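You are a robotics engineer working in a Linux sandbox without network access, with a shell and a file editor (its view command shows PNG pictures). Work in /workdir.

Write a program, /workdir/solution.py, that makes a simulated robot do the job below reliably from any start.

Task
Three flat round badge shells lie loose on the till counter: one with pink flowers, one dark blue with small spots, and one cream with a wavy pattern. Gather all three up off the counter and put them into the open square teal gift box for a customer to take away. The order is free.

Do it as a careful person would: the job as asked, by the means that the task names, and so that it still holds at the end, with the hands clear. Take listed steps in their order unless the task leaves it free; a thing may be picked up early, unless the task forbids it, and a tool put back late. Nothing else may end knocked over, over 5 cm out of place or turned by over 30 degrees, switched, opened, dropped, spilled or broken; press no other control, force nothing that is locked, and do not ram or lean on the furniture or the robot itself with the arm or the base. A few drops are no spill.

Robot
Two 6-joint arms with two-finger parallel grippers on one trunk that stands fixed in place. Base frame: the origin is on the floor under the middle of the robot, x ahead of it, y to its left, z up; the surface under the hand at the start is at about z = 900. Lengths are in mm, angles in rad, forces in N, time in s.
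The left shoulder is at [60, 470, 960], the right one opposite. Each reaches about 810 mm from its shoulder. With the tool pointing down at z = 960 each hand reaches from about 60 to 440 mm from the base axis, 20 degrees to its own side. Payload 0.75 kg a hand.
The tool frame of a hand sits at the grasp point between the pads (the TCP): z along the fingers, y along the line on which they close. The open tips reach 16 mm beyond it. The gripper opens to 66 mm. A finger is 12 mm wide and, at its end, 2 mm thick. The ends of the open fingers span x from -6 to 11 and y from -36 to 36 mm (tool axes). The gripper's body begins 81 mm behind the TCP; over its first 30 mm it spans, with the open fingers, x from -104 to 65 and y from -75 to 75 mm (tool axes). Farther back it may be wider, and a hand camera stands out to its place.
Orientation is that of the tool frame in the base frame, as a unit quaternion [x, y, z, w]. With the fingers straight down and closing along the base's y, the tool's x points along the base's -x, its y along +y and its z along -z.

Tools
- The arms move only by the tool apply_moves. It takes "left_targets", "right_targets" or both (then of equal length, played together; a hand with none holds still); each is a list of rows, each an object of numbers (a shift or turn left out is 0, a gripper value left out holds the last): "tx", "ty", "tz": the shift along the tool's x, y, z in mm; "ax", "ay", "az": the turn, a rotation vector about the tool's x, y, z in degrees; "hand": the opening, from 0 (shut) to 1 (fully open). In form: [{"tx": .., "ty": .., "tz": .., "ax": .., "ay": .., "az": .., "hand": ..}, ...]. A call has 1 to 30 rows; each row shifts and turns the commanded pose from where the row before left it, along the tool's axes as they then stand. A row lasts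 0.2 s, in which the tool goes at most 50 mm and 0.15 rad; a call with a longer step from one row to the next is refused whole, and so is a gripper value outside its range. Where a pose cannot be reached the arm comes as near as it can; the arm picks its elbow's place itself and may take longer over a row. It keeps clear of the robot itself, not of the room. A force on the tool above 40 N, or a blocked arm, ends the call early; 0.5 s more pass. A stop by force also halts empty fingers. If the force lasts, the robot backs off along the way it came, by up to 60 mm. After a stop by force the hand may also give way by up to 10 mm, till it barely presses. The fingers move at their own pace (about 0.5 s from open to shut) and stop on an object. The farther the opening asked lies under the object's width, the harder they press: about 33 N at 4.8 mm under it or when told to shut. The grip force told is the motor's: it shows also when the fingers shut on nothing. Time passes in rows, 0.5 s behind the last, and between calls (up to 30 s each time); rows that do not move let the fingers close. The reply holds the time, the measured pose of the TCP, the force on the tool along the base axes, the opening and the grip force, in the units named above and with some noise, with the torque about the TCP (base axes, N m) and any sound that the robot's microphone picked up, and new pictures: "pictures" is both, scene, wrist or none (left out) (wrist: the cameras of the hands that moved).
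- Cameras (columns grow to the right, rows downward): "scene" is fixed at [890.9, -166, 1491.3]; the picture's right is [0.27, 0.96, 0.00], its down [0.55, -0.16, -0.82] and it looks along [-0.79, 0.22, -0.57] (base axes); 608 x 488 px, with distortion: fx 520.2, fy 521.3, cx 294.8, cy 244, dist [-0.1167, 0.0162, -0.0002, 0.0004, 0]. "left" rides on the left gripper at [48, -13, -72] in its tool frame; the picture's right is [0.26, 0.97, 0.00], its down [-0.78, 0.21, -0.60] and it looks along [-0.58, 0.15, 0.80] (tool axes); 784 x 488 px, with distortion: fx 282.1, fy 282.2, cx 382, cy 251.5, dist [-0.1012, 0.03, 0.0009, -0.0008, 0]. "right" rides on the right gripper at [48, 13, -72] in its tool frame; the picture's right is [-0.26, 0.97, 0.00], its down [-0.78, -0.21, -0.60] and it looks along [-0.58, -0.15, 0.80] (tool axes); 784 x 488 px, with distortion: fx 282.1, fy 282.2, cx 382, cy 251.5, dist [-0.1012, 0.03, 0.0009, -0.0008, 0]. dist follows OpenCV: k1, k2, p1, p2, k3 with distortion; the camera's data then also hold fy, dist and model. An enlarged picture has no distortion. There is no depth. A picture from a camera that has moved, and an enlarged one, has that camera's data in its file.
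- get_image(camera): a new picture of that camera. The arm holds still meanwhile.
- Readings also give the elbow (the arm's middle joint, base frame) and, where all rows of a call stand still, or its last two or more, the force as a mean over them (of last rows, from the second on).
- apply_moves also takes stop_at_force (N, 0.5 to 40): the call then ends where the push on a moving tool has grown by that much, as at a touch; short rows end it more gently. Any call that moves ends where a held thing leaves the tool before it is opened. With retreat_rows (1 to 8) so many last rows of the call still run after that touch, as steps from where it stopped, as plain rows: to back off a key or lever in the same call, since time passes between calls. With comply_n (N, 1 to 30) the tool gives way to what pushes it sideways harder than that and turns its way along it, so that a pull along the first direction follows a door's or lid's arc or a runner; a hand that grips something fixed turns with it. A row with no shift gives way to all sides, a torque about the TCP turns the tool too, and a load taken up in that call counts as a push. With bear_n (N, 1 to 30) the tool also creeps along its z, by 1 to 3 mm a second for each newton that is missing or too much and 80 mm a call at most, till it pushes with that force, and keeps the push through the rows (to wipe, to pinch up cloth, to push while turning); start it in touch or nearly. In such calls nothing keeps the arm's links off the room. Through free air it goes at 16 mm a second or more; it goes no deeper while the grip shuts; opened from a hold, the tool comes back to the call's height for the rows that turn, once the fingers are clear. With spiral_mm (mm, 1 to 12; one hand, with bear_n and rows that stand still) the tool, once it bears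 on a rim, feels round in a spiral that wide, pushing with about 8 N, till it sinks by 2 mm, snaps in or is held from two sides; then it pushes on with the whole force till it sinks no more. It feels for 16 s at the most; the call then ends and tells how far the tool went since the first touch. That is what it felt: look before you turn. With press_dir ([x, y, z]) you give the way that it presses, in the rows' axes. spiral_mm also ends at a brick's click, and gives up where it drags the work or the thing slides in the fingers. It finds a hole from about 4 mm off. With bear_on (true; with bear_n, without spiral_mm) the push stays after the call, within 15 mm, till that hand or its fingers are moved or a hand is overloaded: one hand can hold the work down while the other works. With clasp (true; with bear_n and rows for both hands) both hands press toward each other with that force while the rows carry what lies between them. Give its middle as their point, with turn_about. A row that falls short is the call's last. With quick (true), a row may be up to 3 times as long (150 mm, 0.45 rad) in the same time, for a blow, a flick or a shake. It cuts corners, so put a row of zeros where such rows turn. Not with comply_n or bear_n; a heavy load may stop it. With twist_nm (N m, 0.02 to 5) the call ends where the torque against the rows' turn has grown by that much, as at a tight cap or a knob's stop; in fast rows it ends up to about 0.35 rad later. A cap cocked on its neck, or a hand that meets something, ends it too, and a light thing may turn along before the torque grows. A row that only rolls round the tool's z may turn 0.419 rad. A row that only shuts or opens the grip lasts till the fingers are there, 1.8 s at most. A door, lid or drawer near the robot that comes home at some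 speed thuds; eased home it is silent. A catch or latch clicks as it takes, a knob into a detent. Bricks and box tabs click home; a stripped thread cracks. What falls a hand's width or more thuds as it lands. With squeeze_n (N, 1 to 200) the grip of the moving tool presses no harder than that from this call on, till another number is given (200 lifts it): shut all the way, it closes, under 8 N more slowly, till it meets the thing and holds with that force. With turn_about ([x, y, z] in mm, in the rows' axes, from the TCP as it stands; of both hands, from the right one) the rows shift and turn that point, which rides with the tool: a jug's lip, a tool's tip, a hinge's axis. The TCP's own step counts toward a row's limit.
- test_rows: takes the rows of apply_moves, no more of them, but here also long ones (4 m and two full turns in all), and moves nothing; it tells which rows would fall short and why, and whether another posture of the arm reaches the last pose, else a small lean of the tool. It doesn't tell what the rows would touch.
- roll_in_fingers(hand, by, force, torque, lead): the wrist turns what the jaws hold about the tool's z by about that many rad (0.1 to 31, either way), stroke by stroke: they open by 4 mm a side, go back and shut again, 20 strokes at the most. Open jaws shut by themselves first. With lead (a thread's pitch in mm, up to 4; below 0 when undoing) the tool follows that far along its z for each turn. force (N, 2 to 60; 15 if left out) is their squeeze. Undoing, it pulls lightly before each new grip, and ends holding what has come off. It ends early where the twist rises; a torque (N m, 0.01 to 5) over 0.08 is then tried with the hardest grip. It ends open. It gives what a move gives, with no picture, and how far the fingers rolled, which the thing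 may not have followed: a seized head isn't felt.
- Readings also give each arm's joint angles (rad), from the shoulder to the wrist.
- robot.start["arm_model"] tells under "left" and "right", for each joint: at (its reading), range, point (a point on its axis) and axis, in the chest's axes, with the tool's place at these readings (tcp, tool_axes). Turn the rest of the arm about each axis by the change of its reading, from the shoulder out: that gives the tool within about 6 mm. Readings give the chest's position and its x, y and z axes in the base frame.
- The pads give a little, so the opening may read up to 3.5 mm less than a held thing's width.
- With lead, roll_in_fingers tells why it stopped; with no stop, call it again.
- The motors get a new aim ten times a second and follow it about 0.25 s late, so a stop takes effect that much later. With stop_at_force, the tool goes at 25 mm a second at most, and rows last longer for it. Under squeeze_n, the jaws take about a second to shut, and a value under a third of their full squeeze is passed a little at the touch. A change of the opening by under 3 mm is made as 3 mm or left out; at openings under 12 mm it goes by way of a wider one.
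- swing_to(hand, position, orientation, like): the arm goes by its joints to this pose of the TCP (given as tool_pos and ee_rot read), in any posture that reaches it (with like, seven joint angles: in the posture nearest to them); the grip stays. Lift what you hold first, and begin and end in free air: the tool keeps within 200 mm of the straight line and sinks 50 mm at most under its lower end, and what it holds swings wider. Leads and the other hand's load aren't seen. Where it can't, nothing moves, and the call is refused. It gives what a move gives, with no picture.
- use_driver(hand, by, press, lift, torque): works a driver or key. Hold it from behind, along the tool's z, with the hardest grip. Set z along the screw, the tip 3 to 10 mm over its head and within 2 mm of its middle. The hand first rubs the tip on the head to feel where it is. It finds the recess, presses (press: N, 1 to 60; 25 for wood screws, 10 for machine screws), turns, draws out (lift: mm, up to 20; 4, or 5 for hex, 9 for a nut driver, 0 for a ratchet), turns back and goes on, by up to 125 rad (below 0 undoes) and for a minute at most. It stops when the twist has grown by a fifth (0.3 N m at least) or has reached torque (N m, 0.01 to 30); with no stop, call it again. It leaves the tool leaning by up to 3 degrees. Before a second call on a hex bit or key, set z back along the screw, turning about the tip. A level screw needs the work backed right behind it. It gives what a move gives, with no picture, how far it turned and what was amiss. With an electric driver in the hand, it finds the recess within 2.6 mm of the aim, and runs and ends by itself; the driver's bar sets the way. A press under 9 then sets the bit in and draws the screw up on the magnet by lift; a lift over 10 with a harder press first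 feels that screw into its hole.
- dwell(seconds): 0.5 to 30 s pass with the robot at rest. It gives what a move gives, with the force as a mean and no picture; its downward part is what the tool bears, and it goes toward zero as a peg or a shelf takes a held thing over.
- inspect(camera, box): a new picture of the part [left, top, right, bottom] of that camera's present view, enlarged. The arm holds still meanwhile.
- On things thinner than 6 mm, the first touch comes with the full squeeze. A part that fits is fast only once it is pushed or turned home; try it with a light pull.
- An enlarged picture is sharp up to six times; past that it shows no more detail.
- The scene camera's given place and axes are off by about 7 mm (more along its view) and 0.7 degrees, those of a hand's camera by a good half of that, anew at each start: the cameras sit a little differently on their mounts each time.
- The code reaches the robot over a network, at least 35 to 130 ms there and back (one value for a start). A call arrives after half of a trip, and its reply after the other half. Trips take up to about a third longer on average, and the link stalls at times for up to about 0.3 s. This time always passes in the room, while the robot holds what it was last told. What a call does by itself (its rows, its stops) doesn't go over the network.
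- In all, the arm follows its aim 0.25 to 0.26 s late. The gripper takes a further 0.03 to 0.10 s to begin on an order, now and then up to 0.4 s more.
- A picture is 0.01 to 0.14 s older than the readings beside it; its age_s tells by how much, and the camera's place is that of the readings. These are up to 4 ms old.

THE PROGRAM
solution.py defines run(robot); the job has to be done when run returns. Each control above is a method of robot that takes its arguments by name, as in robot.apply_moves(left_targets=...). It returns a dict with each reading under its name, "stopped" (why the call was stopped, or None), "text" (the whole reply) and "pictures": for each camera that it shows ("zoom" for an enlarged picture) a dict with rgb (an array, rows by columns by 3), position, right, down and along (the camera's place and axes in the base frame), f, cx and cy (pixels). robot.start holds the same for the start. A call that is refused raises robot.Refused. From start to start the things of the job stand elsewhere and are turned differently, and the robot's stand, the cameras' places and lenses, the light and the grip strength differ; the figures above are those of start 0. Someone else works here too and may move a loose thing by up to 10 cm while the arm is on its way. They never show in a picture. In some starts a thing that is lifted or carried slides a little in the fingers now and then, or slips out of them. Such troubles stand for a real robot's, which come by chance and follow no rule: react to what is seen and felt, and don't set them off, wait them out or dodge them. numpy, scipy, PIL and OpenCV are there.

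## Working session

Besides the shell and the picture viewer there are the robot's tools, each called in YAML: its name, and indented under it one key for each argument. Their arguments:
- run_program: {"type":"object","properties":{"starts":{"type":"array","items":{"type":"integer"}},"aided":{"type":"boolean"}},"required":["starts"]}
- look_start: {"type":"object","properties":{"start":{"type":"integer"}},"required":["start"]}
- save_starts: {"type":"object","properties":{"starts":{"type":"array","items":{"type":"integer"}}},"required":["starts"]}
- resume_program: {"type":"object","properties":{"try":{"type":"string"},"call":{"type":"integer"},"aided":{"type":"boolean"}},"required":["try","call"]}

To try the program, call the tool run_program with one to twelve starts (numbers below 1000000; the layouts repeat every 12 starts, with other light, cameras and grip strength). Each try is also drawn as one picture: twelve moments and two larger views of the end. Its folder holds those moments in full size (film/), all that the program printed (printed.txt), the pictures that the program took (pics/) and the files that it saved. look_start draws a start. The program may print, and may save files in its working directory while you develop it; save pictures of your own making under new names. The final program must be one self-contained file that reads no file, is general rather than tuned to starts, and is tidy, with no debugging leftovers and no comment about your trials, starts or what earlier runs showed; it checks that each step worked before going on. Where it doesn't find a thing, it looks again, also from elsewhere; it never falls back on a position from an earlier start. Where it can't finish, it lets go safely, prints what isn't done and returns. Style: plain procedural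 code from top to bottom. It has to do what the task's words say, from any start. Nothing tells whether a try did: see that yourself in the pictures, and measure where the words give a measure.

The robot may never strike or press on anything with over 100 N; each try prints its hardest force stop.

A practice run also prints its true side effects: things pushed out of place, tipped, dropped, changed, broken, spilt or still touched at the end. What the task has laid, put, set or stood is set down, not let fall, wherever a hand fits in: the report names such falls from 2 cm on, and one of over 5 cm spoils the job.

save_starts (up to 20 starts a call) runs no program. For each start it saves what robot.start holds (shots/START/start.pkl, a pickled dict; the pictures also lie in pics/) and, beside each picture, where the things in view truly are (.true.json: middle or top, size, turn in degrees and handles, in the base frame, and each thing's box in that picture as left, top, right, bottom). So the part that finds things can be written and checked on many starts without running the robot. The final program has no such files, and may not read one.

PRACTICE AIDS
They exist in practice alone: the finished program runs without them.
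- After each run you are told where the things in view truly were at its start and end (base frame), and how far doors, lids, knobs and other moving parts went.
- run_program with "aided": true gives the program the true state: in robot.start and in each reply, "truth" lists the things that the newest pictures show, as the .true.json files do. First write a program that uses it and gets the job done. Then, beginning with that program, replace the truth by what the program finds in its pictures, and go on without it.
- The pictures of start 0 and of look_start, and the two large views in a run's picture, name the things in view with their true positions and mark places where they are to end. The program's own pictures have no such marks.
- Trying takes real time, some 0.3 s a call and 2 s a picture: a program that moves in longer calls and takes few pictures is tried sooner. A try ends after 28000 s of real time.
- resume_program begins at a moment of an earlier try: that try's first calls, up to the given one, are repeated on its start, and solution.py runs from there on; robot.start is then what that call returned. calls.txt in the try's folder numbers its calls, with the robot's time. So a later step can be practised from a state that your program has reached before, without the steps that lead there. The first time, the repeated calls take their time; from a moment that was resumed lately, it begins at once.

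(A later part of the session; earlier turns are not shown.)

View /workdir/v/left_a.png

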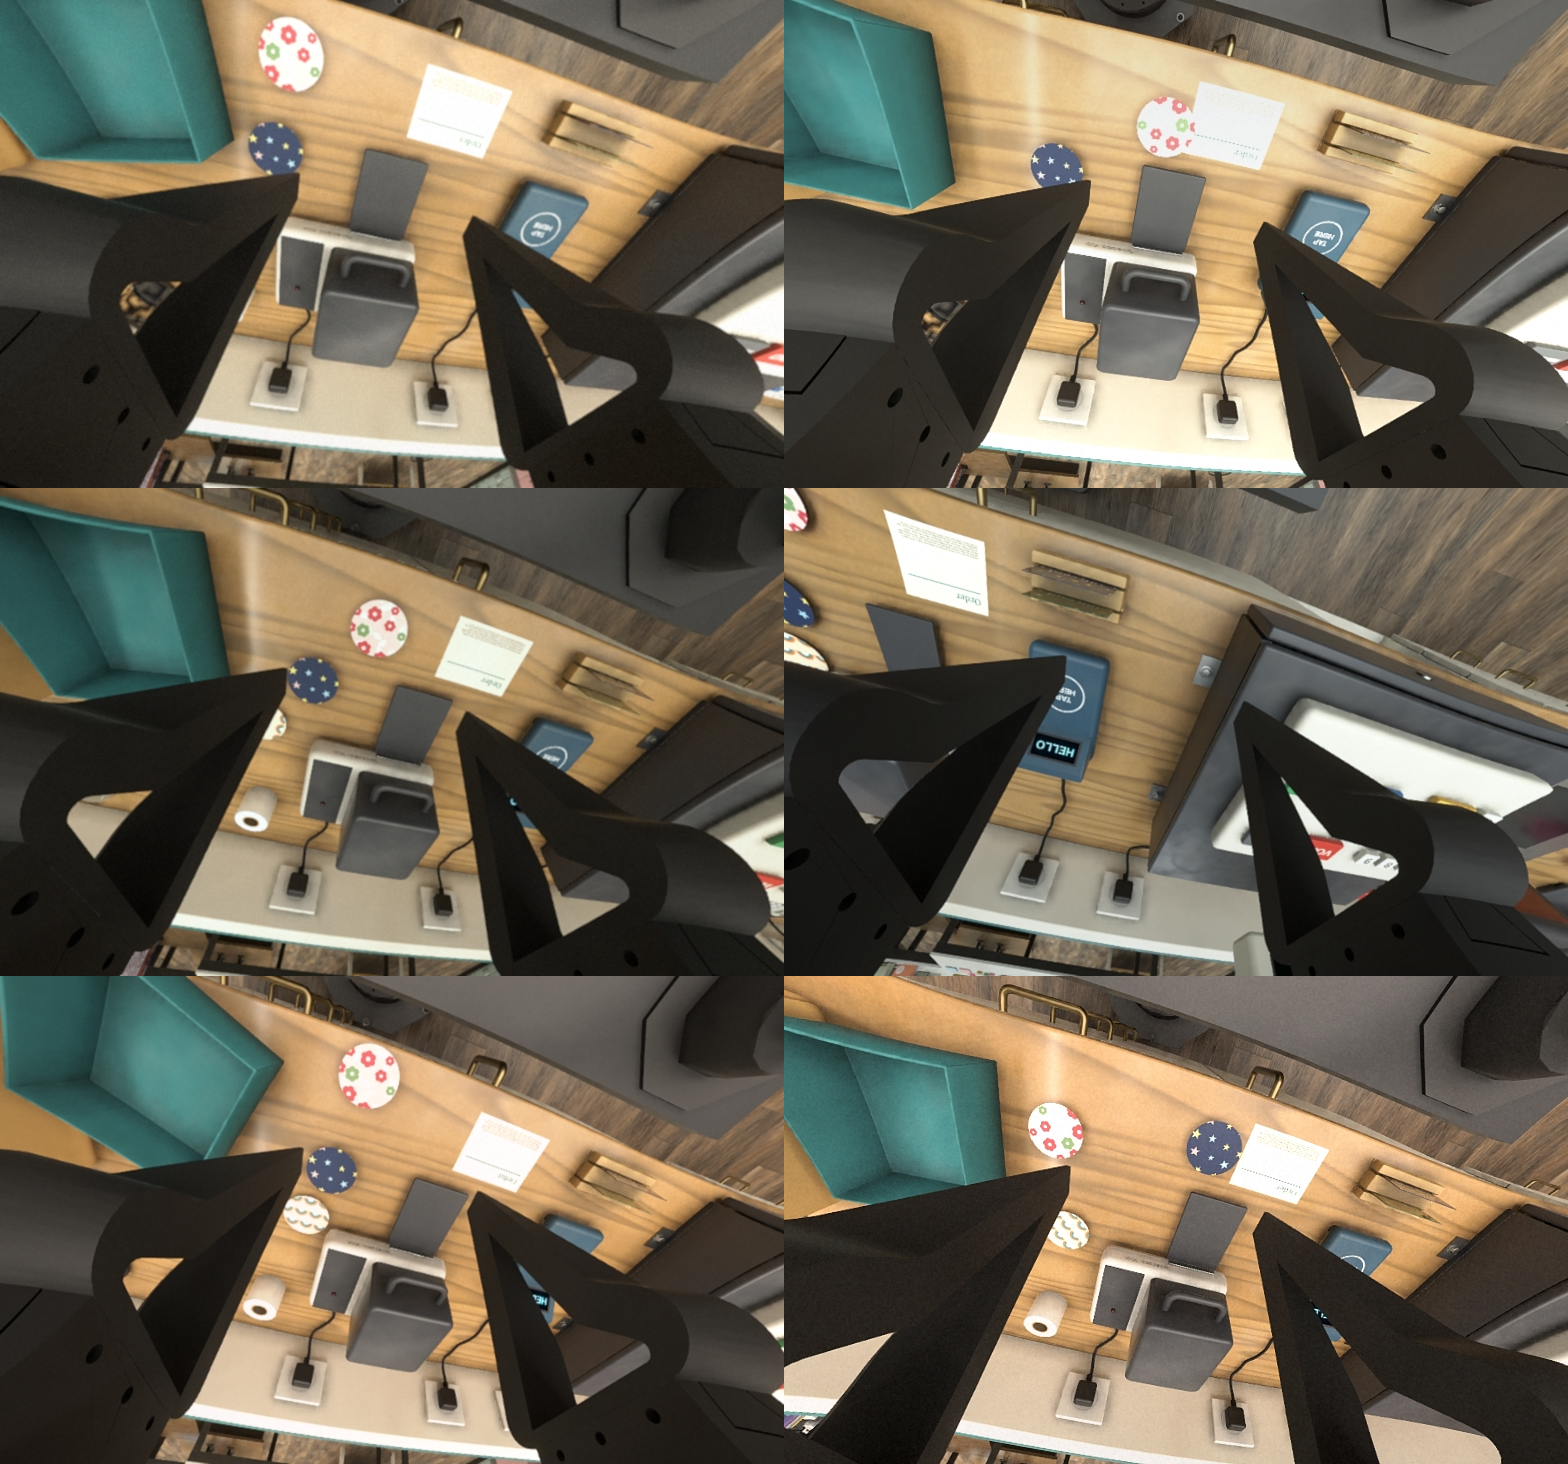

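save_starts:
  starts: [20,21,22,23,24,25,26,27,28,29,30,31,32,33,34,35,36,37,38,39]

```text
shots/20: start.pkl, pics/000_scene.true.json, pics/000_right.true.json, pics/000_left.true.json
shots/21: start.pkl, pics/000_scene.true.json, pics/000_right.true.json, pics/000_left.true.json
shots/22: start.pkl, pics/000_scene.true.json, pics/000_right.true.json, pics/000_left.true.json
shots/23: start.pkl, pics/000_scene.true.json, pics/000_right.true.json, pics/000_left.true.json
shots/24: start.pkl, pics/000_scene.true.json, pics/000_right.true.json, pics/000_left.true.json
shots/25: start.pkl, pics/000_scene.true.json, pics/000_right.true.json, pics/000_left.true.json
shots/26: start.pkl, pics/000_scene.true.json, pics/000_right.true.json, pics/000_left.true.json
shots/27: start.pkl, pics/000_scene.true.json, pics/000_right.true.json, pics/000_left.true.json
shots/28: start.pkl, pics/000_scene.true.json, pics/000_right.true.json, pics/000_left.true.json
shots/29: start.pkl, pics/000_scene.true.json, pics/000_right.true.json, pics/000_left.true.json
shots/30: start.pkl, pics/000_scene.true.json, pics/000_right.true.json, pics/000_left.true.json
shots/31: start.pkl, pics/000_scene.true.json, pics/000_right.true.json, pics/000_left.true.json
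shots/32: start.pkl, pics/000_scene.true.json, pics/000_right.true.json, pics/000_left.true.json
shots/33: start.pkl, pics/000_scene.true.json, pics/000_right.true.json, pics/000_left.true.json
shots/34: start.pkl, pics/000_scene.true.json, pics/000_right.true.json, pics/000_left.true.json
shots/35: start.pkl, pics/000_scene.true.json, pics/000_right.true.json, pics/000_left.true.json
shots/36: start.pkl, pics/000_scene.true.json, pics/000_right.true.json, pics/000_left.true.json
shots/37: start.pkl, pics/000_scene.true.json, pics/000_right.true.json, pics/000_left.true.json
shots/38: start.pkl, pics/000_scene.true.json, pics/000_right.true.json, pics/000_left.true.json
shots/39: start.pkl, pics/000_scene.true.json, pics/000_right.true.json, pics/000_left.true.json
```

```bash
cd /workdir; python3 -c "
import json,pickle,numpy as np
from scipy.spatial.transform import Rotation as R
np.set_printoptions(precision=2,suppress=True,linewidth=200)
for i in range(40):
    s=pickle.load(open(f'shots/{i}/start.pkl','rb'))
    out=[]
    for h in ('left','right'):
        p=s['pictures'][h]; Rt=R.from_quat(s[h+'_ee_rot']).as_matrix()
        out+= [np.round(Rt.T@(p['position']-s[h+'_tool_pos'])), Rt.T@p['along']]
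    sc=s['pictures']['scene']
    print(i,*out,p['rgb'].shape[:2],p['f'],p['cx'],p['cy'],p['dist'][:2],'|',np.round(sc['position']),sc['f'],sc['rgb'].shape[:2],sc['model'])
"
```

```text
0 [ 48. -13. -73.] [-0.57  0.15  0.8 ] [ 48.  12. -73.] [-0.58 -0.15  0.8 ] (488, 784) 282.1 382.0 251.5 [-0.1   0.03] | [ 891. -166. 1491.] 520.2 (488, 608) radial
1 [ 48. -13. -73.] [-0.58  0.15  0.8 ] [ 48.  12. -72.] [-0.58 -0.15  0.8 ] (488, 784) 282.1 382.0 251.5 [-0.1   0.03] | [ 773.  374. 1515.] 524.7 (488, 608) radial
2 [ 49. -13. -73.] [-0.58  0.15  0.8 ] [ 48.  13. -73.] [-0.58 -0.15  0.8 ] (488, 784) 282.1 382.0 251.5 [-0.1   0.03] | [ 691. -230. 1700.] 530.6 (488, 608) radial
3 [ 48. -13. -73.] [-0.58  0.15  0.8 ] [ 49.  12. -73.] [-0.58 -0.15  0.8 ] (488, 784) 282.1 382.0 251.5 [-0.1   0.03] | [ 913.  170. 1767.] 487.5 (488, 608) radial
4 [ 48. -13. -73.] [-0.58  0.15  0.8 ] [ 48.  13. -73.] [-0.58 -0.16  0.8 ] (488, 784) 282.1 382.0 251.5 [-0.1   0.03] | [ 732.  262. 1609.] 493.0 (488, 608) radial
5 [ 48. -13. -73.] [-0.58  0.15  0.8 ] [ 49.  13. -73.] [-0.58 -0.15  0.8 ] (488, 784) 282.1 382.0 251.5 [-0.1   0.03] | [1129.  244. 1772.] 595.1 (488, 608) radial
6 [ 48. -13. -71.] [-0.58  0.15  0.8 ] [ 49.  12. -73.] [-0.58 -0.15  0.8 ] (488, 784) 282.1 382.0 251.5 [-0.1   0.03] | [ 794.  377. 1710.] 530.2 (488, 608) radial
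7 [ 49. -13. -73.] [-0.58  0.15  0.8 ] [ 48.  13. -73.] [-0.58 -0.15  0.8 ] (488, 784) 282.1 382.0 251.5 [-0.1   0.03] | [ -54. -611. 1712.] 584.3 (488, 608) radial
8 [ 48. -13. -73.] [-0.58  0.15  0.8 ] [ 48.  13. -73.] [-0.58 -0.15  0.8 ] (488, 784) 282.1 382.0 251.5 [-0.1   0.03] | [1214. -179. 1677.] 595.1 (488, 608) radial
9 [ 48. -13. -73.] [-0.58  0.15  0.8 ] [ 48.  12. -73.] [-0.58 -0.15  0.8 ] (488, 784) 282.1 382.0 251.5 [-0.1   0.03] | [ 875.  -12. 1658.] 523.0 (488, 608) radial
10 [ 48. -13. -73.] [-0.58  0.15  0.8 ] [ 48.  13. -73.] [-0.58 -0.15  0.8 ] (488, 784) 282.1 382.0 251.5 [-0.1   0.03] | [1039. -201. 1546.] 541.9 (488, 608) radial
11 [ 48. -13. -73.] [-0.58  0.15  0.8 ] [ 48.  13. -73.] [-0.58 -0.16  0.8 ] (488, 784) 282.1 382.0 251.5 [-0.1   0.03] | [ 939. -307. 1957.] 595.1 (488, 608) radial
12 [ 48. -13. -73.] [-0.58  0.15  0.8 ] [ 49.  13. -73.] [-0.58 -0.15  0.8 ] (488, 784) 282.1 382.0 251.5 [-0.1   0.03] | [ 911.   31. 1487.] 519.4 (488, 608) radial
13 [ 48. -13. -73.] [-0.58  0.15  0.8 ] [ 49.  12. -72.] [-0.58 -0.15  0.8 ] (488, 784) 282.1 382.0 251.5 [-0.1   0.03] | [ 915.  -36. 1507.] 512.7 (488, 608) radial
14 [ 49. -13. -73.] [-0.58  0.15  0.8 ] [ 48.  13. -73.] [-0.58 -0.15  0.8 ] (488, 784) 282.1 382.0 251.5 [-0.1   0.03] | [ 420. -606. 1753.] 595.1 (488, 608) radial
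15 [ 48. -13. -73.] [-0.58  0.15  0.8 ] [ 49.  13. -73.] [-0.58 -0.15  0.8 ] (488, 784) 282.1 382.0 251.5 [-0.1   0.03] | [ 837. -445. 1530.] 523.7 (488, 608) radial
16 [ 48. -13. -73.] [-0.57  0.15  0.8 ] [ 48.  13. -73.] [-0.58 -0.15  0.8 ] (488, 784) 282.1 382.0 251.5 [-0.1   0.03] | [ 748.  331. 1539.] 500.0 (488, 608) radial
17 [ 48. -13. -73.] [-0.58  0.15  0.8 ] [ 48.  12. -73.] [-0.58 -0.15  0.8 ] (488, 784) 282.1 382.0 251.5 [-0.1   0.03] | [ 860.   13. 1600.] 575.9 (488, 608) radial
18 [ 48. -13. -73.] [-0.58  0.15  0.8 ] [ 48.  13. -73.] [-0.58 -0.15  0.8 ] (488, 784) 282.1 382.0 251.5 [-0.1   0.03] | [  88.  605. 1754.] 465.8 (488, 608) radial
19 [ 47. -13. -71.] [-0.58  0.15  0.8 ] [ 47.  12. -73.] [-0.58 -0.15  0.8 ] (488, 784) 282.1 382.0 251.5 [-0.1   0.03] | [ 697.   52. 1720.] 494.6 (488, 608) radial
20 [ 48. -13. -73.] [-0.58  0.15  0.8 ] [ 49.  13. -73.] [-0.58 -0.15  0.8 ] (488, 784) 282.1 382.0 251.5 [-0.1   0.03] | [1091. -151. 1849.] 595.1 (488, 608) radial
21 [ 48. -13. -72.] [-0.58  0.15  0.8 ] [ 48.  13. -73.] [-0.58 -0.16  0.8 ] (488, 784) 282.1 382.0 251.5 [-0.1   0.03] | [1092.  389. 1723.] 595.1 (488, 608) radial
22 [ 48. -13. -73.] [-0.58  0.15  0.8 ] [ 48.  12. -73.] [-0.58 -0.15  0.8 ] (488, 784) 282.1 382.0 251.5 [-0.1   0.03] | [ 787. -633. 1595.] 572.1 (488, 608) radial
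23 [ 48. -13. -73.] [-0.58  0.15  0.8 ] [ 48.  13. -73.] [-0.58 -0.15  0.8 ] (488, 784) 282.1 382.0 251.5 [-0.1   0.03] | [ 872.  289. 1694.] 495.8 (488, 608) radial
24 [ 49. -13. -73.] [-0.58  0.15  0.8 ] [ 48.  14. -73.] [-0.58 -0.15  0.8 ] (488, 784) 282.1 382.0 251.5 [-0.1   0.03] | [ 881.   93. 1522.] 494.1 (488, 608) radial
25 [ 48. -13. -72.] [-0.58  0.15  0.8 ] [ 48.  13. -73.] [-0.58 -0.15  0.8 ] (488, 784) 282.1 382.0 251.5 [-0.1   0.03] | [ 928.   33. 1483.] 531.0 (488, 608) radial
26 [ 48. -13. -72.] [-0.58  0.15  0.8 ] [ 49.  12. -73.] [-0.58 -0.15  0.8 ] (488, 784) 282.1 382.0 251.5 [-0.1   0.03] | [ 845. -494. 1584.] 590.2 (488, 608) radial
27 [ 49. -13. -72.] [-0.58  0.15  0.8 ] [ 49.  13. -73.] [-0.58 -0.15  0.8 ] (488, 784) 282.1 382.0 251.5 [-0.1   0.03] | [ 765.  340. 1525.] 530.0 (488, 608) radial
28 [ 48. -13. -73.] [-0.58  0.15  0.8 ] [ 49.  13. -73.] [-0.58 -0.15  0.8 ] (488, 784) 282.1 382.0 251.5 [-0.1   0.03] | [ 781. -182. 1728.] 521.1 (488, 608) radial
29 [ 48. -13. -73.] [-0.58  0.15  0.8 ] [ 48.  13. -73.] [-0.58 -0.15  0.8 ] (488, 784) 282.1 382.0 251.5 [-0.1   0.03] | [ 836.  -76. 1625.] 576.0 (488, 608) radial
30 [ 49. -13. -73.] [-0.58  0.15  0.8 ] [ 49.  13. -73.] [-0.58 -0.15  0.8 ] (488, 784) 282.1 382.0 251.5 [-0.1   0.03] | [1252.   31. 1781.] 595.1 (488, 608) radial
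31 [ 48. -13. -73.] [-0.58  0.15  0.8 ] [ 48.  13. -73.] [-0.58 -0.15  0.8 ] (488, 784) 282.1 382.0 251.5 [-0.1   0.03] | [ 812.  268. 1553.] 508.9 (488, 608) radial
32 [ 48. -13. -73.] [-0.58  0.15  0.8 ] [ 48.  13. -73.] [-0.58 -0.15  0.8 ] (488, 784) 282.1 382.0 251.5 [-0.1   0.03] | [ 908.  425. 1592.] 505.1 (488, 608) radial
33 [ 48. -13. -73.] [-0.58  0.16  0.8 ] [ 48.  13. -73.] [-0.58 -0.15  0.8 ] (488, 784) 282.1 382.0 251.5 [-0.1   0.03] | [ 732.   53. 1770.] 526.8 (488, 608) radial
34 [ 48. -13. -73.] [-0.58  0.15  0.8 ] [ 48.  13. -73.] [-0.58 -0.15  0.8 ] (488, 784) 282.1 382.0 251.5 [-0.1   0.03] | [1051. -103. 1531.] 547.4 (488, 608) radial
35 [ 49. -13. -73.] [-0.58  0.15  0.8 ] [ 49.  13. -73.] [-0.58 -0.15  0.8 ] (488, 784) 282.1 382.0 251.5 [-0.1   0.03] | [ 824.   49. 1594.] 481.6 (488, 608) radial
36 [ 48. -13. -73.] [-0.58  0.15  0.8 ] [ 48.  13. -73.] [-0.58 -0.15  0.8 ] (488, 784) 282.1 382.0 251.5 [-0.1   0.03] | [ 908.  -44. 2003.] 595.1 (488, 608) radial
37 [ 48. -13. -73.] [-0.58  0.15  0.8 ] [ 48.  13. -73.] [-0.58 -0.15  0.8 ] (488, 784) 282.1 382.0 251.5 [-0.1   0.03] | [ 909.  118. 1493.] 526.0 (488, 608) radial
38 [ 48. -13. -72.] [-0.58  0.15  0.8 ] [ 51.  13. -72.] [-0.58 -0.15  0.8 ] (488, 784) 282.1 382.0 251.5 [-0.1   0.03] | [ 876. -123. 1658.] 533.1 (488, 608) radial
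39 [ 48. -13. -73.] [-0.58  0.15  0.8 ] [ 49.  13. -73.] [-0.58 -0.15  0.8 ] (488, 784) 282.1 382.0 251.5 [-0.1   0.03] | [ 692. -471. 1648.] 507.4 (488, 608) radial
```

```bash
cd /workdir; python3 -c "
import pickle, numpy as np, cv2
from PIL import Image
out=[]
for h in ('left','right'):
    acc=[]
    for i in range(40):
        im=pickle.load(open(f'shots/{i}/start.pkl','rb'))['pictures'][h]['rgb']
        acc.append(im.astype(float))
    acc=np.array(acc)
    m=(acc.max(-1)<70).mean(0)
    out.append((m*255).astype(np.uint8))
Image.fromarray(np.hstack(out)).save('v/fing.png')
im=pickle.load(open(f'shots/0/start.pkl','rb'))['pictures']['left']['rgb']
g=(255*(im/255.)**0.5).astype(np.uint8)
Image.fromarray(cv2.resize(g[130:330,230:560],None,fx=4,fy=4,interpolation=cv2.INTER_CUBIC)).save('v/t.png')
"
```

```text
(no output)
```

View /workdir/v/fing.png

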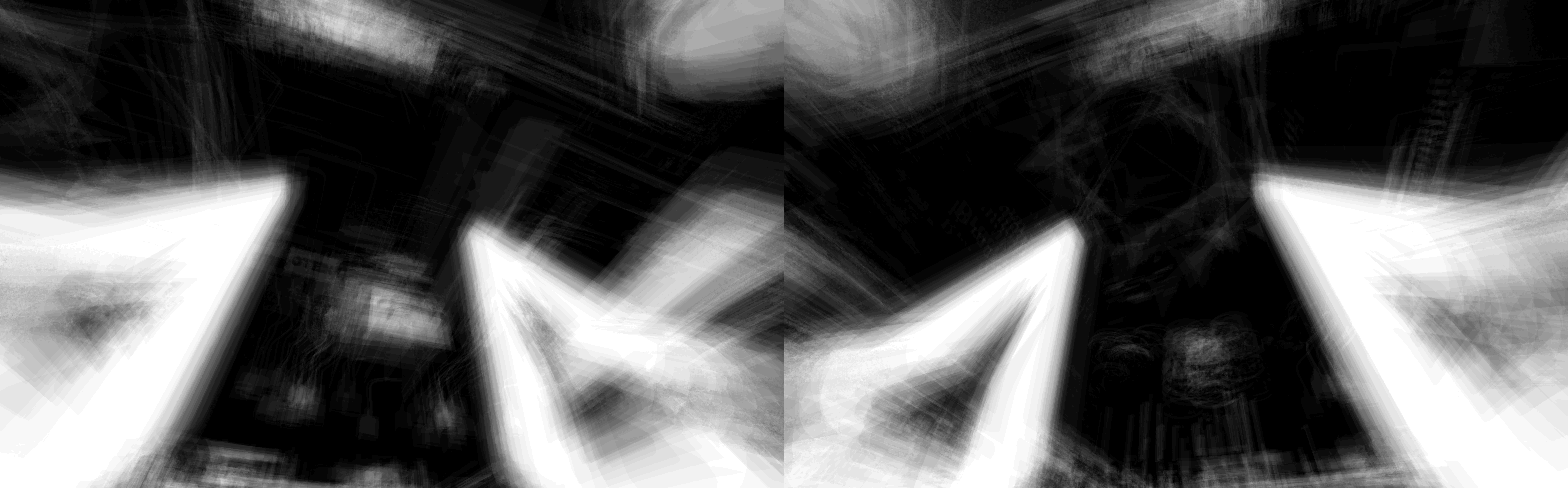

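View /workdir/v/t.png

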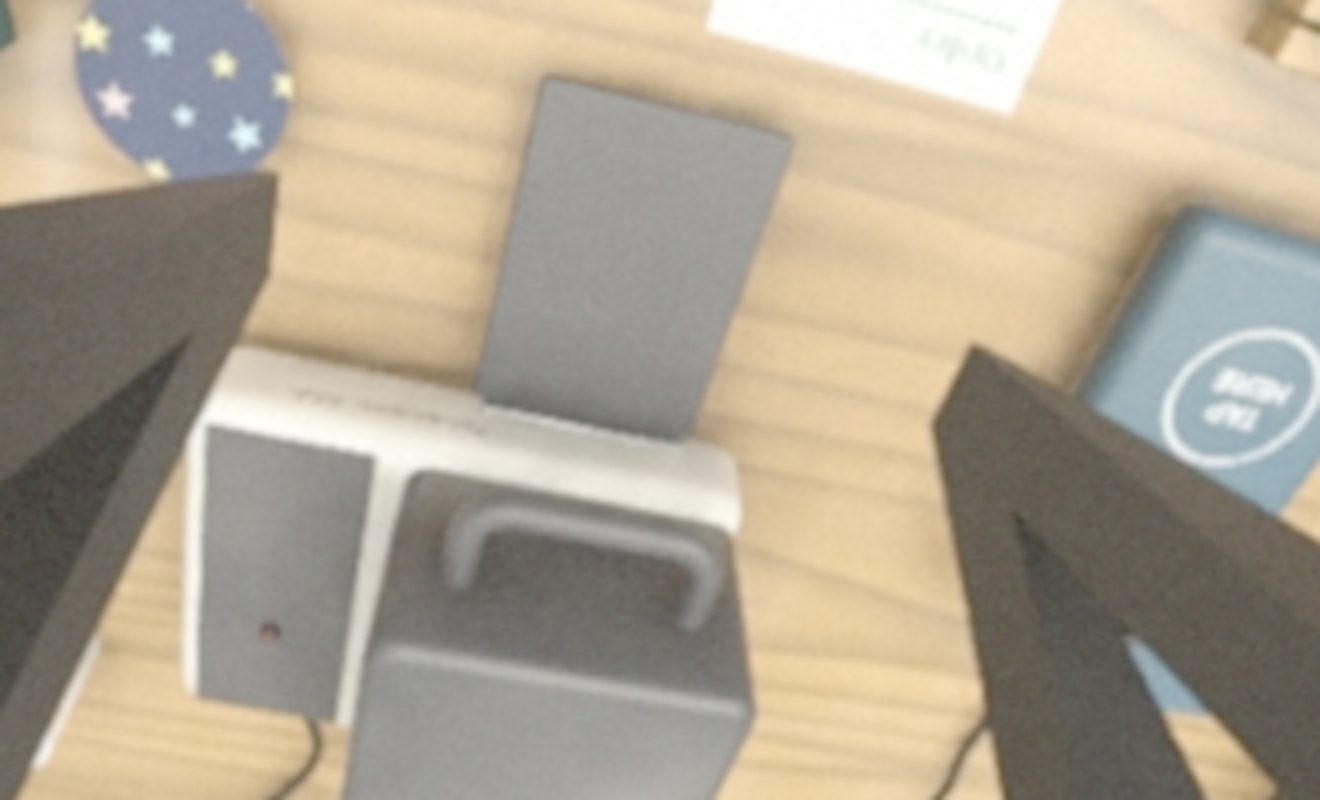

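```bash
cd /workdir; cat > lib.py <<'EOF'
import numpy as np, pickle, os
from scipy.spatial.transform import Rotation as Rot
np.set_printoptions(precision=2,suppress=True,linewidth=200)
def pose(r,h): return np.array(r[h+'_tool_pos'],float), Rot.from_quat(r[h+'_ee_rot']).as_matrix()
def ori(yaw,tilt=0.):
    # yaw: heading (deg) of the tool's -x; tilt: tips lean toward the heading
    R0=np.diag([-1.,1,-1])
    return Rot.from_euler('z',yaw,degrees=True).as_matrix()@Rot.from_euler('y',-tilt,degrees=True).as_matrix()@R0
def rows(p0,R0,p1,R1,step=30,astep=0.12,n=None):
    rv=Rot.from_matrix(R0.T@R1).as_rotvec()
    n=n or max(1,int(np.ceil(max(np.linalg.norm(p1-p0)/step,np.linalg.norm(rv)/astep))))
    out=[];R=R0
    for i in range(n):
        t=R.T@(p1-p0)/n; a=np.degrees(rv/n)
        out.append(dict(tx=float(t[0]),ty=float(t[1]),tz=float(t[2]),ax=float(a[0]),ay=float(a[1]),az=float(a[2])))
        R=R@Rot.from_rotvec(rv/n).as_matrix()
    return out
def proj(pic,P):
    P=np.atleast_2d(P)-pic['position']
    z=P@pic['along']; x=P@pic['right']/z; y=P@pic['down']/z
    k=pic.get('dist')
    if k is not None:
        r2=x*x+y*y; g=1+k[0]*r2+k[1]*r2*r2+k[4]*r2**3
        x,y=x*g+2*k[2]*x*y+k[3]*(r2+2*x*x), y*g+k[2]*(r2+2*y*y)+2*k[3]*x*y
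    return np.c_[pic['cx']+pic['f']*x,pic['cy']+pic.get('fy',pic['f'])*y]
EOF
cat > solution.py <<'EOF'
import sys,os; sys.path.insert(0,'/workdir')
from lib import *
def run(robot):
    print(os.getcwd(), os.listdir('.'), [a for a in dir(robot) if a[0]!='_'])
    log=[]
    def L(tag,r,h='left'):
        log.append((tag,r)); p,R=pose(r,h)
        print(tag,r['time'],p,np.degrees(Rot.from_matrix(cmd[h][1].T@R).as_rotvec()),'err',p-cmd[h][0],'F',r[h+'_force'],r[h+'_opening'],r[h+'_grip_force'],r['stopped'])
        return r
    s=robot.start
    cmd={h:pose(s,h) for h in('left','right')}
    def go(h,p,R,tag,step=30,**k):
        p=np.array(p,float)
        rw=rows(*cmd[h],p,R,step); cmd[h]=(p,R)
        if 'hand' in k:
            rw[0]['hand']=k.pop('hand')
        return L(tag,robot.apply_moves(**{h+'_targets':rw},**k),h)
    def zoom(tag,c,half):
        u,v=proj(s['pictures']['scene'],c)[0]
        r=robot.inspect(camera='scene',box=[int(u-half),int(v-half),int(u+half),int(v+half)]); log.append((tag,r)); return r
    for i in range(3): L('still',robot.apply_moves(left_targets=[{}]))
    r=zoom('zbadge',[470,40,903],40); print(r['text']); print({k:(v if k!='rgb' else v.shape) for k,v in r['pictures']['zoom'].items()})
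    R=ori(-20)
    r=L('swing',robot.swing_to(hand='left',position=[330,150,1100],orientation=list(Rot.from_matrix(R).as_quat()))); print(r['text'])
    cmd['left']=(np.array([330,150,1100.]),R)
    L('still',robot.apply_moves(left_targets=[{}]))
    go('left',[330,150,1100],ori(-16),'front'); zoom('zfront',[330,150,1170],110)
    go('left',[330,150,1100],ori(-106),'side'); zoom('zside',[330,150,1170],110)
    go('left',[330,150,1100],ori(-196),'back'); zoom('zback',[330,150,1170],110)
    go('left',[330,150,1100],ori(-90),'a',pictures='wrist')
    go('left',[287,71,1020],ori(-90),'b',pictures='wrist')
    go('left',[287,71,970],ori(-90),'c',pictures='wrist')
    go('left',[287,71,945],ori(-90),'d',pictures='both')
    go('left',[300,160,945],ori(-90),'e',pictures='both')
    r=go('left',[300,160,900],ori(-90),'touch',step=4,stop_at_force=5,pictures='both'); print(r['text'])
    zoom('ztouch',[300,160,930],60)
    L('still',robot.apply_moves(left_targets=[{}]))
    for i in range(4): L('up',robot.apply_moves(left_targets=[{'tz':-2}]))
    L('up',robot.apply_moves(left_targets=[{'tz':-30}]*3))
    pickle.dump((s,log),open('log.pkl','wb'))
EOF
```

```text
(no output)
```

run_program:
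  starts: [0]
  aided: true

```text
start 0: the program ran to its end; ended at 27 s after 25 calls; force stops 0; side effects: none; picture: runs/003_start0/film.png
truly, at the start (base frame, mm): badge blank middle [287.0, 71.0, 903.0], turned 157.0 degrees; open gift box middle [325.0, -92.0, 940.0], turned 11.0 degrees; badge blank middle [390.0, 60.0, 903.0], turned -90.0 degrees; badge blank middle [470.0, 40.0, 903.0], turned -90.0 degrees; order card middle [300.0, 260.0, 900.0], turned -90.0 degrees; receipt printer lid middle [545.0, 205.0, 1004.0], turned to -0.0 degrees (shut 0.0, open 95.0); paper carrier bag middle [381.0, -322.0, 1016.0]; receipt printer middle [493.0, 170.0, 939.0], turned -90.0 degrees; gift card middle [287.0, 420.0, 930.0], turned -90.0 degrees; gift card middle [264.0, 420.0, 930.0], turned -90.0 degrees; gift card holder middle [275.0, 420.0, 911.0], turned -90.0 degrees; pen middle [520.0, -200.0, 905.0], turned -78.0 degrees; card terminal middle [430.0, 420.0, 935.0], turned -90.0 degrees
truly, at the end (base frame, mm): badge blank middle [293.0, 149.0, 903.0], turned 156.0 degrees; open gift box middle [325.0, -92.0, 940.0], turned 11.0 degrees; badge blank middle [390.0, 60.0, 903.0], turned -90.0 degrees; badge blank middle [470.0, 40.0, 903.0], turned -90.0 degrees; order card middle [300.0, 260.0, 900.0], turned -90.0 degrees; receipt printer lid middle [545.0, 205.0, 1004.0], turned to -0.0 degrees (shut 0.0, open 95.0); receipt printer middle [493.0, 170.0, 939.0], turned -90.0 degrees; gift card middle [287.0, 420.0, 930.0], turned -90.0 degrees; gift card middle [264.0, 420.0, 930.0], turned -90.0 degrees; gift card holder middle [275.0, 420.0, 911.0], turned -90.0 degrees; paper carrier bag middle [381.0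, -322.0, 1016.0]; card terminal middle [430.0, 420.0, 935.0], turned -90.0 degrees; pen middle [520.0, -200.0, 905.0], turned -78.0 degrees; till roll middle [650.0, 0.0, 928.0], turned -90.0 degrees; till rolls drawer middle [420.0, -100.0, 735.0], slid to 0.0 (shut 0.0, open 390.0); receipt printer cord middle [712.0, 113.0, 917.0]
truly, parts that move: receipt printer lid turns from 0 (shut) to 95 (open) degrees: -0 at the start, -0 to -0 on the way, -0 at the end; till rolls drawer slides from 0 (shut) to 390 (open) mm: 0 at the start, 0 to 0 on the way, 0 at the end
e
side 8.4 [ 330.5  150.  1095.8] [ 0.37  0.28 -0.47] err [ 0.5  0.  -4.2] F [-0.7, 0.1, 2.2] 66.0 0.0 None
back 11.8 [ 330.8  150.3 1095.3] [ 0.37 -0.63 -0.37] err [ 0.8  0.3 -4.7] F [-1.4, 1.2, 2.5] 66.0 0.0 None
a 15.7 [ 330.6  150.5 1094.8] [0.73 0.57 0.32] err [ 0.6  0.5 -5.2] F [-1.7, 2.6, 0.9] 66.0 0.0 None
b 17.3 [ 288.2   72.8 1018.3] [0.16 0.32 0.  ] err [ 1.2  1.8 -1.7] F [1.5, -1.6, 5.6] 66.0 0.1 None
c 18.3 [287.8  71.5 970.4] [0.16 0.32 0.  ] err [0.8 0.5 0.4] F [1.4, -1.2, 5.7] 66.0 0.0 None
d 19.1 [287.6  70.9 944.9] [0.16 0.32 0.  ] err [ 0.6 -0.1 -0.1] F [1.4, -0.8, 6.1] 66.0 0.0 None
e 20.3 [298.7 160.1 931.8] [1.3  1.62 0.  ] err [ -1.3   0.1 -13.2] F [10.0, -12.9, -0.3] 66.0 0.1 None
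touch 22.4 [299.  160.8 922.4] [0.49 0.65 0.16] err [-1.   0.8 22.4] F [-3.2, 6.3, -4.0] 66.0 0.1 stopped in row 7 (left hand): the force on the tool changed by as much as was asked; the commanded pose now lies on the row's line, as far along as the tool got
time: 22.4
left_tool_pos: [299.0, 160.8, 922.4]
left_ee_rot: [0.708, 0.706, 0.001, -0.007]
left_force: [-3.2, 6.3, -4.0]
left_ft_torque: [-0.35, -0.24, 0.0]
left_opening: 66.0
left_grip_force: 0.1
left_joint angles: [0.913, 0.202, 0.0, 1.778, 0.0, 1.175, -0.66]
left_elbow: [133.2, 376.1, 1242.0]
right_tool_pos: [275.2, -92.4, 1167.1]
right_ee_rot: [0.0, 1.0, -0.007, -0.003]
right_force: [-8.5, -15.4, -16.0]
right_ft_torque: [0.3, -0.12, 0.04]
right_opening: 66.0
right_grip_force: 0.1
right_joint angles: [1.054, 0.463, 0.0, 0.525, -0.002, 2.169, 1.052]
right_elbow: [152.2, -306.9, 1201.9]
left joints allow a turn about the tool's z of: [2.269, -3.665]
chest position: [-0.0, -0.1, 960.1]
chest axes: [[1.0, 0.0, 0.0], [0.0, 1.0, 0.0], [0.0, 0.0, 1.0]]
stopped in row 7 (left hand): the force on the tool changed by as much as was asked; the commanded pose now lies on the row's line, as far along as the tool got
still 23.2 [299.  160.9 922.5] [0.57 0.73 0.16] err [-1.   0.9 22.5] F [0.0, 0.0, 0.2] 66.0 0.1 None
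up 24.0 [298.7 161.3 922.5] [0.65 0.81 0.16] err [-1.3  1.3 22.5] F [-2.0, 2.9, -3.8] 66.0 0.1 None
up 24.7 [298.1 162.3 922.6] [0.89 1.05 0.16] err [-1.9  2.3 22.6] F [-1.8, 2.9, -4.4] 66.0 0.0 None
up 25.5 [297.6 162.9 923.2] [0.97 1.3  0.16] err [-2.4  2.9 23.2] F [-3.6, 4.4, -7.3] 66.0 0.1 None
up 26.3 [297.3 163.4 923.5] [1.05 1.38 0.16] err [-2.7  3.4 23.5] F [-2.0, 3.0, -7.2] 66.0 0.1 None
up 27.4 [ 299.8  158.4 1007.7] [1.54 1.86 0.16] err [ -0.2  -1.6 107.7] F [0.5, -0.8, -7.9] 66.0 0.1 None
```

```bash
cd /workdir; ls runs/003_start0 runs/003_start0/*/; head -c 3500 runs/003_start0/printed.txt; cat runs/003_start0/calls.txt | cut -c1-150
```

```text
runs/003_start0:
calls.txt
film
film.png
log.pkl
pics
printed.txt
solution.py

runs/003_start0/film/:
00_0s.png
01_8s.png
02_8s.png
03_16s.png
04_19s.png
05_19s.png
06_20s.png
07_20s.png
08_22s.png
09_27s.png
10_27s.png
11_27s.png

runs/003_start0/pics/:
000_left.json
000_left.png
000_right.json
000_right.png
000_scene.json
000_scene.png
004_zoom.json
004_zoom.png
008_zoom.json
008_zoom.png
011_zoom.json
011_zoom.png
013_zoom.json
013_zoom.png
014_left.json
014_left.png
016_left.json
016_left.png
017_left.json
017_left.png
018_left.json
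018_left.png
018_scene.json
018_scene.png
019_left.json
019_left.png
019_scene.json
019_scene.png
020_left.json
020_left.png
020_scene.json
020_scene.png
021_zoom.json
021_zoom.png
/workdir/runs/003_start0 ['.link', 'solution.py', 'printed.txt', 'pics'] ['Refused', 'start']
still 0.8 [ 309.7  173.5 1166.5] [0. 0. 0.] err [0. 0. 0.] F [-1.0, 2.1, -2.6] 66.0 0.1 None
still 1.6 [ 309.6  173.5 1166.5] [0. 0. 0.] err [-0.1  0.   0. ] F [-1.2, 2.4, -2.2] 66.0 0.1 None
still 2.3 [ 309.6  173.5 1166.6] [0. 0. 0.] err [-0.1  0.   0.1] F [-1.3, 2.5, -2.8] 66.0 0.1 None
5.84 times; it has an f, cx and cy of its own
{'position': array([ 890.9, -166. , 1491.3]), 'right': array([0.27, 0.96, 0.  ]), 'down': array([ 0.55, -0.16, -0.82]), 'along': array([-0.79,  0.22, -0.57]), 'f': 3036.8, 'cx': -48.1, 'cy': -680.1, 'age_s': 0.027, 'rgb': (486, 608, 3)}
swing 3.4 [ 329.6  150.6 1099.8] [ 0.07  0.06 19.34] err [ 19.9 -22.9 -66.7] F [0.7, -1.3, 6.5] 66.0 0.0 None
time: 3.4
left_tool_pos: [329.6, 150.6, 1099.8]
left_ee_rot: [0.169, 0.986, 0.002, -0.003]
left_force: [0.7, -1.3, 6.5]
left_ft_torque: [0.3, 0.26, 0.02]
left_opening: 66.0
left_grip_force: 0.0
left_joint angles: [0.869, 0.229, 0.0, 1.138, 0.0, 1.784, 0.529]
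left_elbow: [140.9, 373.8, 1239.0]
right_tool_pos: [275.4, -92.4, 1167.4]
right_ee_rot: [0.0, 1.0, -0.006, -0.003]
right_force: [0.4, 0.4, 2.3]
right_ft_torque: [-0.15, 0.17, 0.07]
right_opening: 66.0
right_grip_force: 0.0
right_joint angles: [1.052, 0.461, 0.0, 0.527, 0.0, 2.168, 1.052]
right_elbow: [153.2, -308.0, 1201.9]
chest position: [-0.0, -0.1, 960.1]
chest axes: [[1.0, 0.0, 0.0], [0.0, 1.0, 0.0], [0.0, 0.0, 1.0]]
still 4.2 [ 329.7  150.5 1098.9] [-0.17  0.38 -0.42] err [-0.3  0.5 -1.1] F [0.2, -0.8, 7.0] 66.0 0.1 None
front 4.9 [ 330.3  150.5 1097.4] [-0.31  0.27  0.21] err [ 0.3  0.5 -2.6] F [-0.1, 3.2, 1.6] 66.0 0.1 None
side 8.4 [ 330.5  150.  1095.8] [ 0.37  0.28 -0.47] err [ 0.5  0.  -4.2] F [-0.7, 0.1, 2.2] 66.0 0.0 None
back 11.8 [ 330.8  150.3 1095.3] [ 0.37 -0.63 -0.37] err [ 0.8  0.3 -4.7] F [-1.4, 1.2, 2.5] 66.0 0.0 None
a 15.7 [ 330.6  150.5 1094.8] [0.73 0.57 0.32] err [ 0.6  0.5 -5.2] F [-1.7, 2.6, 0.9] 66.0 0.0 None
b 17.3 [ 288.2   72.8 1018.3] [0.16 0.32 0.  ] err [ 1.2  1.8 -1.7] F [1.5, -1.6, 5.6] 66.0 0.1 None
c 18.3 [287.8  71.5 970.4] [0.16 0.32 0.  ] err [0.8 0.5 0.4] F [1.4, -1.2, 5.7] 66.0 0.0 None
d 19.1 [287.6  70.9 944.9] [0.16 0.32 0.  ] err [ 0.6 -0.1 -0.1] F [1.4, -0.8, 6.1] 66.0 0.0 None
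e 20.3 [298.7 160.1 931.8] [1.3  1.62 0.  ] err [ -1.3   0.1 -13.2] F [10.0, -12.9, -0.3] 66.0 0.1 None
touch 22.4 [299.  160.8 922.4] [0.49 0.65 0.16] err [-1.   0.8 22.4] F [-3.2, 6.3, -4.0] 66.0 0.1 stopped in row 7 (left hand): the force on the tool changed by as much as was asked; the commanded pose now lies on the row's line, as far along as the tool got
time: 22.4
left_tool_pos: [299.0, 160.8, 922.4]
left_ee_rot: [0.708, 0.706, 0.001, -0.007]
left_force: [-3.2, 6.3, -4.0]
left_ft_torque: [-0.35, -0.24, 0.0]
left_opening: 66.0
left_grip_force: 0.1
left_joint angles: [0.913, 0.202, 0.0, 1.778, 0.0, 1.175, -0.66]
left_elbow: [133.2, 376.1, 1242.0]
right_tool_pos: [275.2, -92.4, 1167.1]
right_ee_rot: [0.0, 1.0, -0.007, -0.003]
right_force: [-8.5, -15.4, -16.0]
right_ft_torque: [0.3, -0.12, 0.04]
right_opening: 66.0
right_grip_force: 0.1
right_joint angles: [1.054, 0.463, 0.0, 0.525, -0.002, 2.169, 1.052]
right_elbow: [152.2, -306.9, 1201.9]
left joints allow a turn about the tool's z of: [2.269, -3.665]
chest position: [-0.0, -0.1, 960.1]
chest axes: [[1.0, 0.0, 0.0], [0.0, 1.0, 0.0], [0.0, 0.0, 1.0]]
stopped in row 7 (left hand): the force on the tool changed by as much as was asked; the comm1 0.8 s apply_moves
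2 1.6 s apply_moves
3 2.3 s apply_moves
4 2.4 s inspect
5 3.4 s swing_to
6 4.2 s apply_moves
7 4.9 s apply_moves
8 5.0 s inspect
9 8.4 s apply_moves
10 8.4 s inspect
11 11.8 s apply_moves
12 11.9 s inspect
13 15.7 s apply_moves
14 17.3 s apply_moves
15 18.3 s apply_moves
16 19.1 s apply_moves
17 20.3 s apply_moves
18 22.4 s apply_moves
19 22.4 s inspect
20 23.2 s apply_moves
21 24.0 s apply_moves
22 24.7 s apply_moves
23 25.5 s apply_moves
24 26.3 s apply_moves
25 27.4 s apply_moves
```

View /workdir/runs/003_start0/film.png

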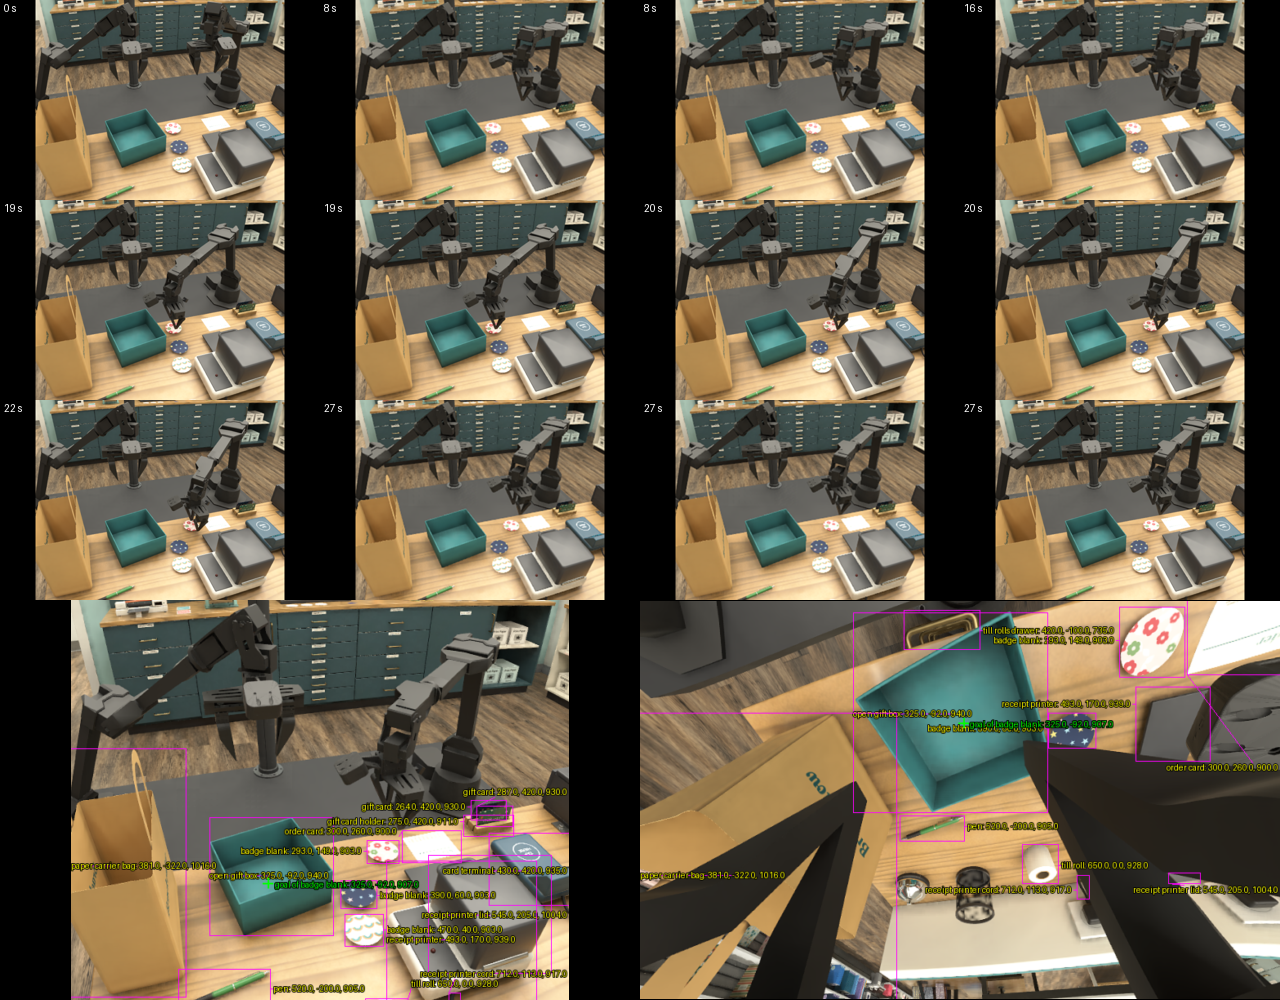

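```bash
cd /workdir; python3 -c "
import numpy as np
from PIL import Image
d='runs/003_start0/pics/'
L=lambda n:np.array(Image.open(d+n+'.png').convert('RGB'))
g=lambda im:(255*(im/255.)**0.6).astype(np.uint8)
Image.fromarray(np.vstack([np.hstack([L('016_left'),L('017_left')]),np.hstack([L('018_left'),L('019_left')])])).save('v/t.png')
ims=[g(L(n)) for n in ('008_zoom','011_zoom','013_zoom','021_zoom')]
print([i.shape for i in ims])
Image.fromarray(np.vstack([np.hstack(ims[:2]),np.hstack(ims[2:])])).save('v/t2.png')
"
```

```text
[(486, 608, 3), (486, 608, 3), (486, 608, 3), (486, 608, 3)]
```

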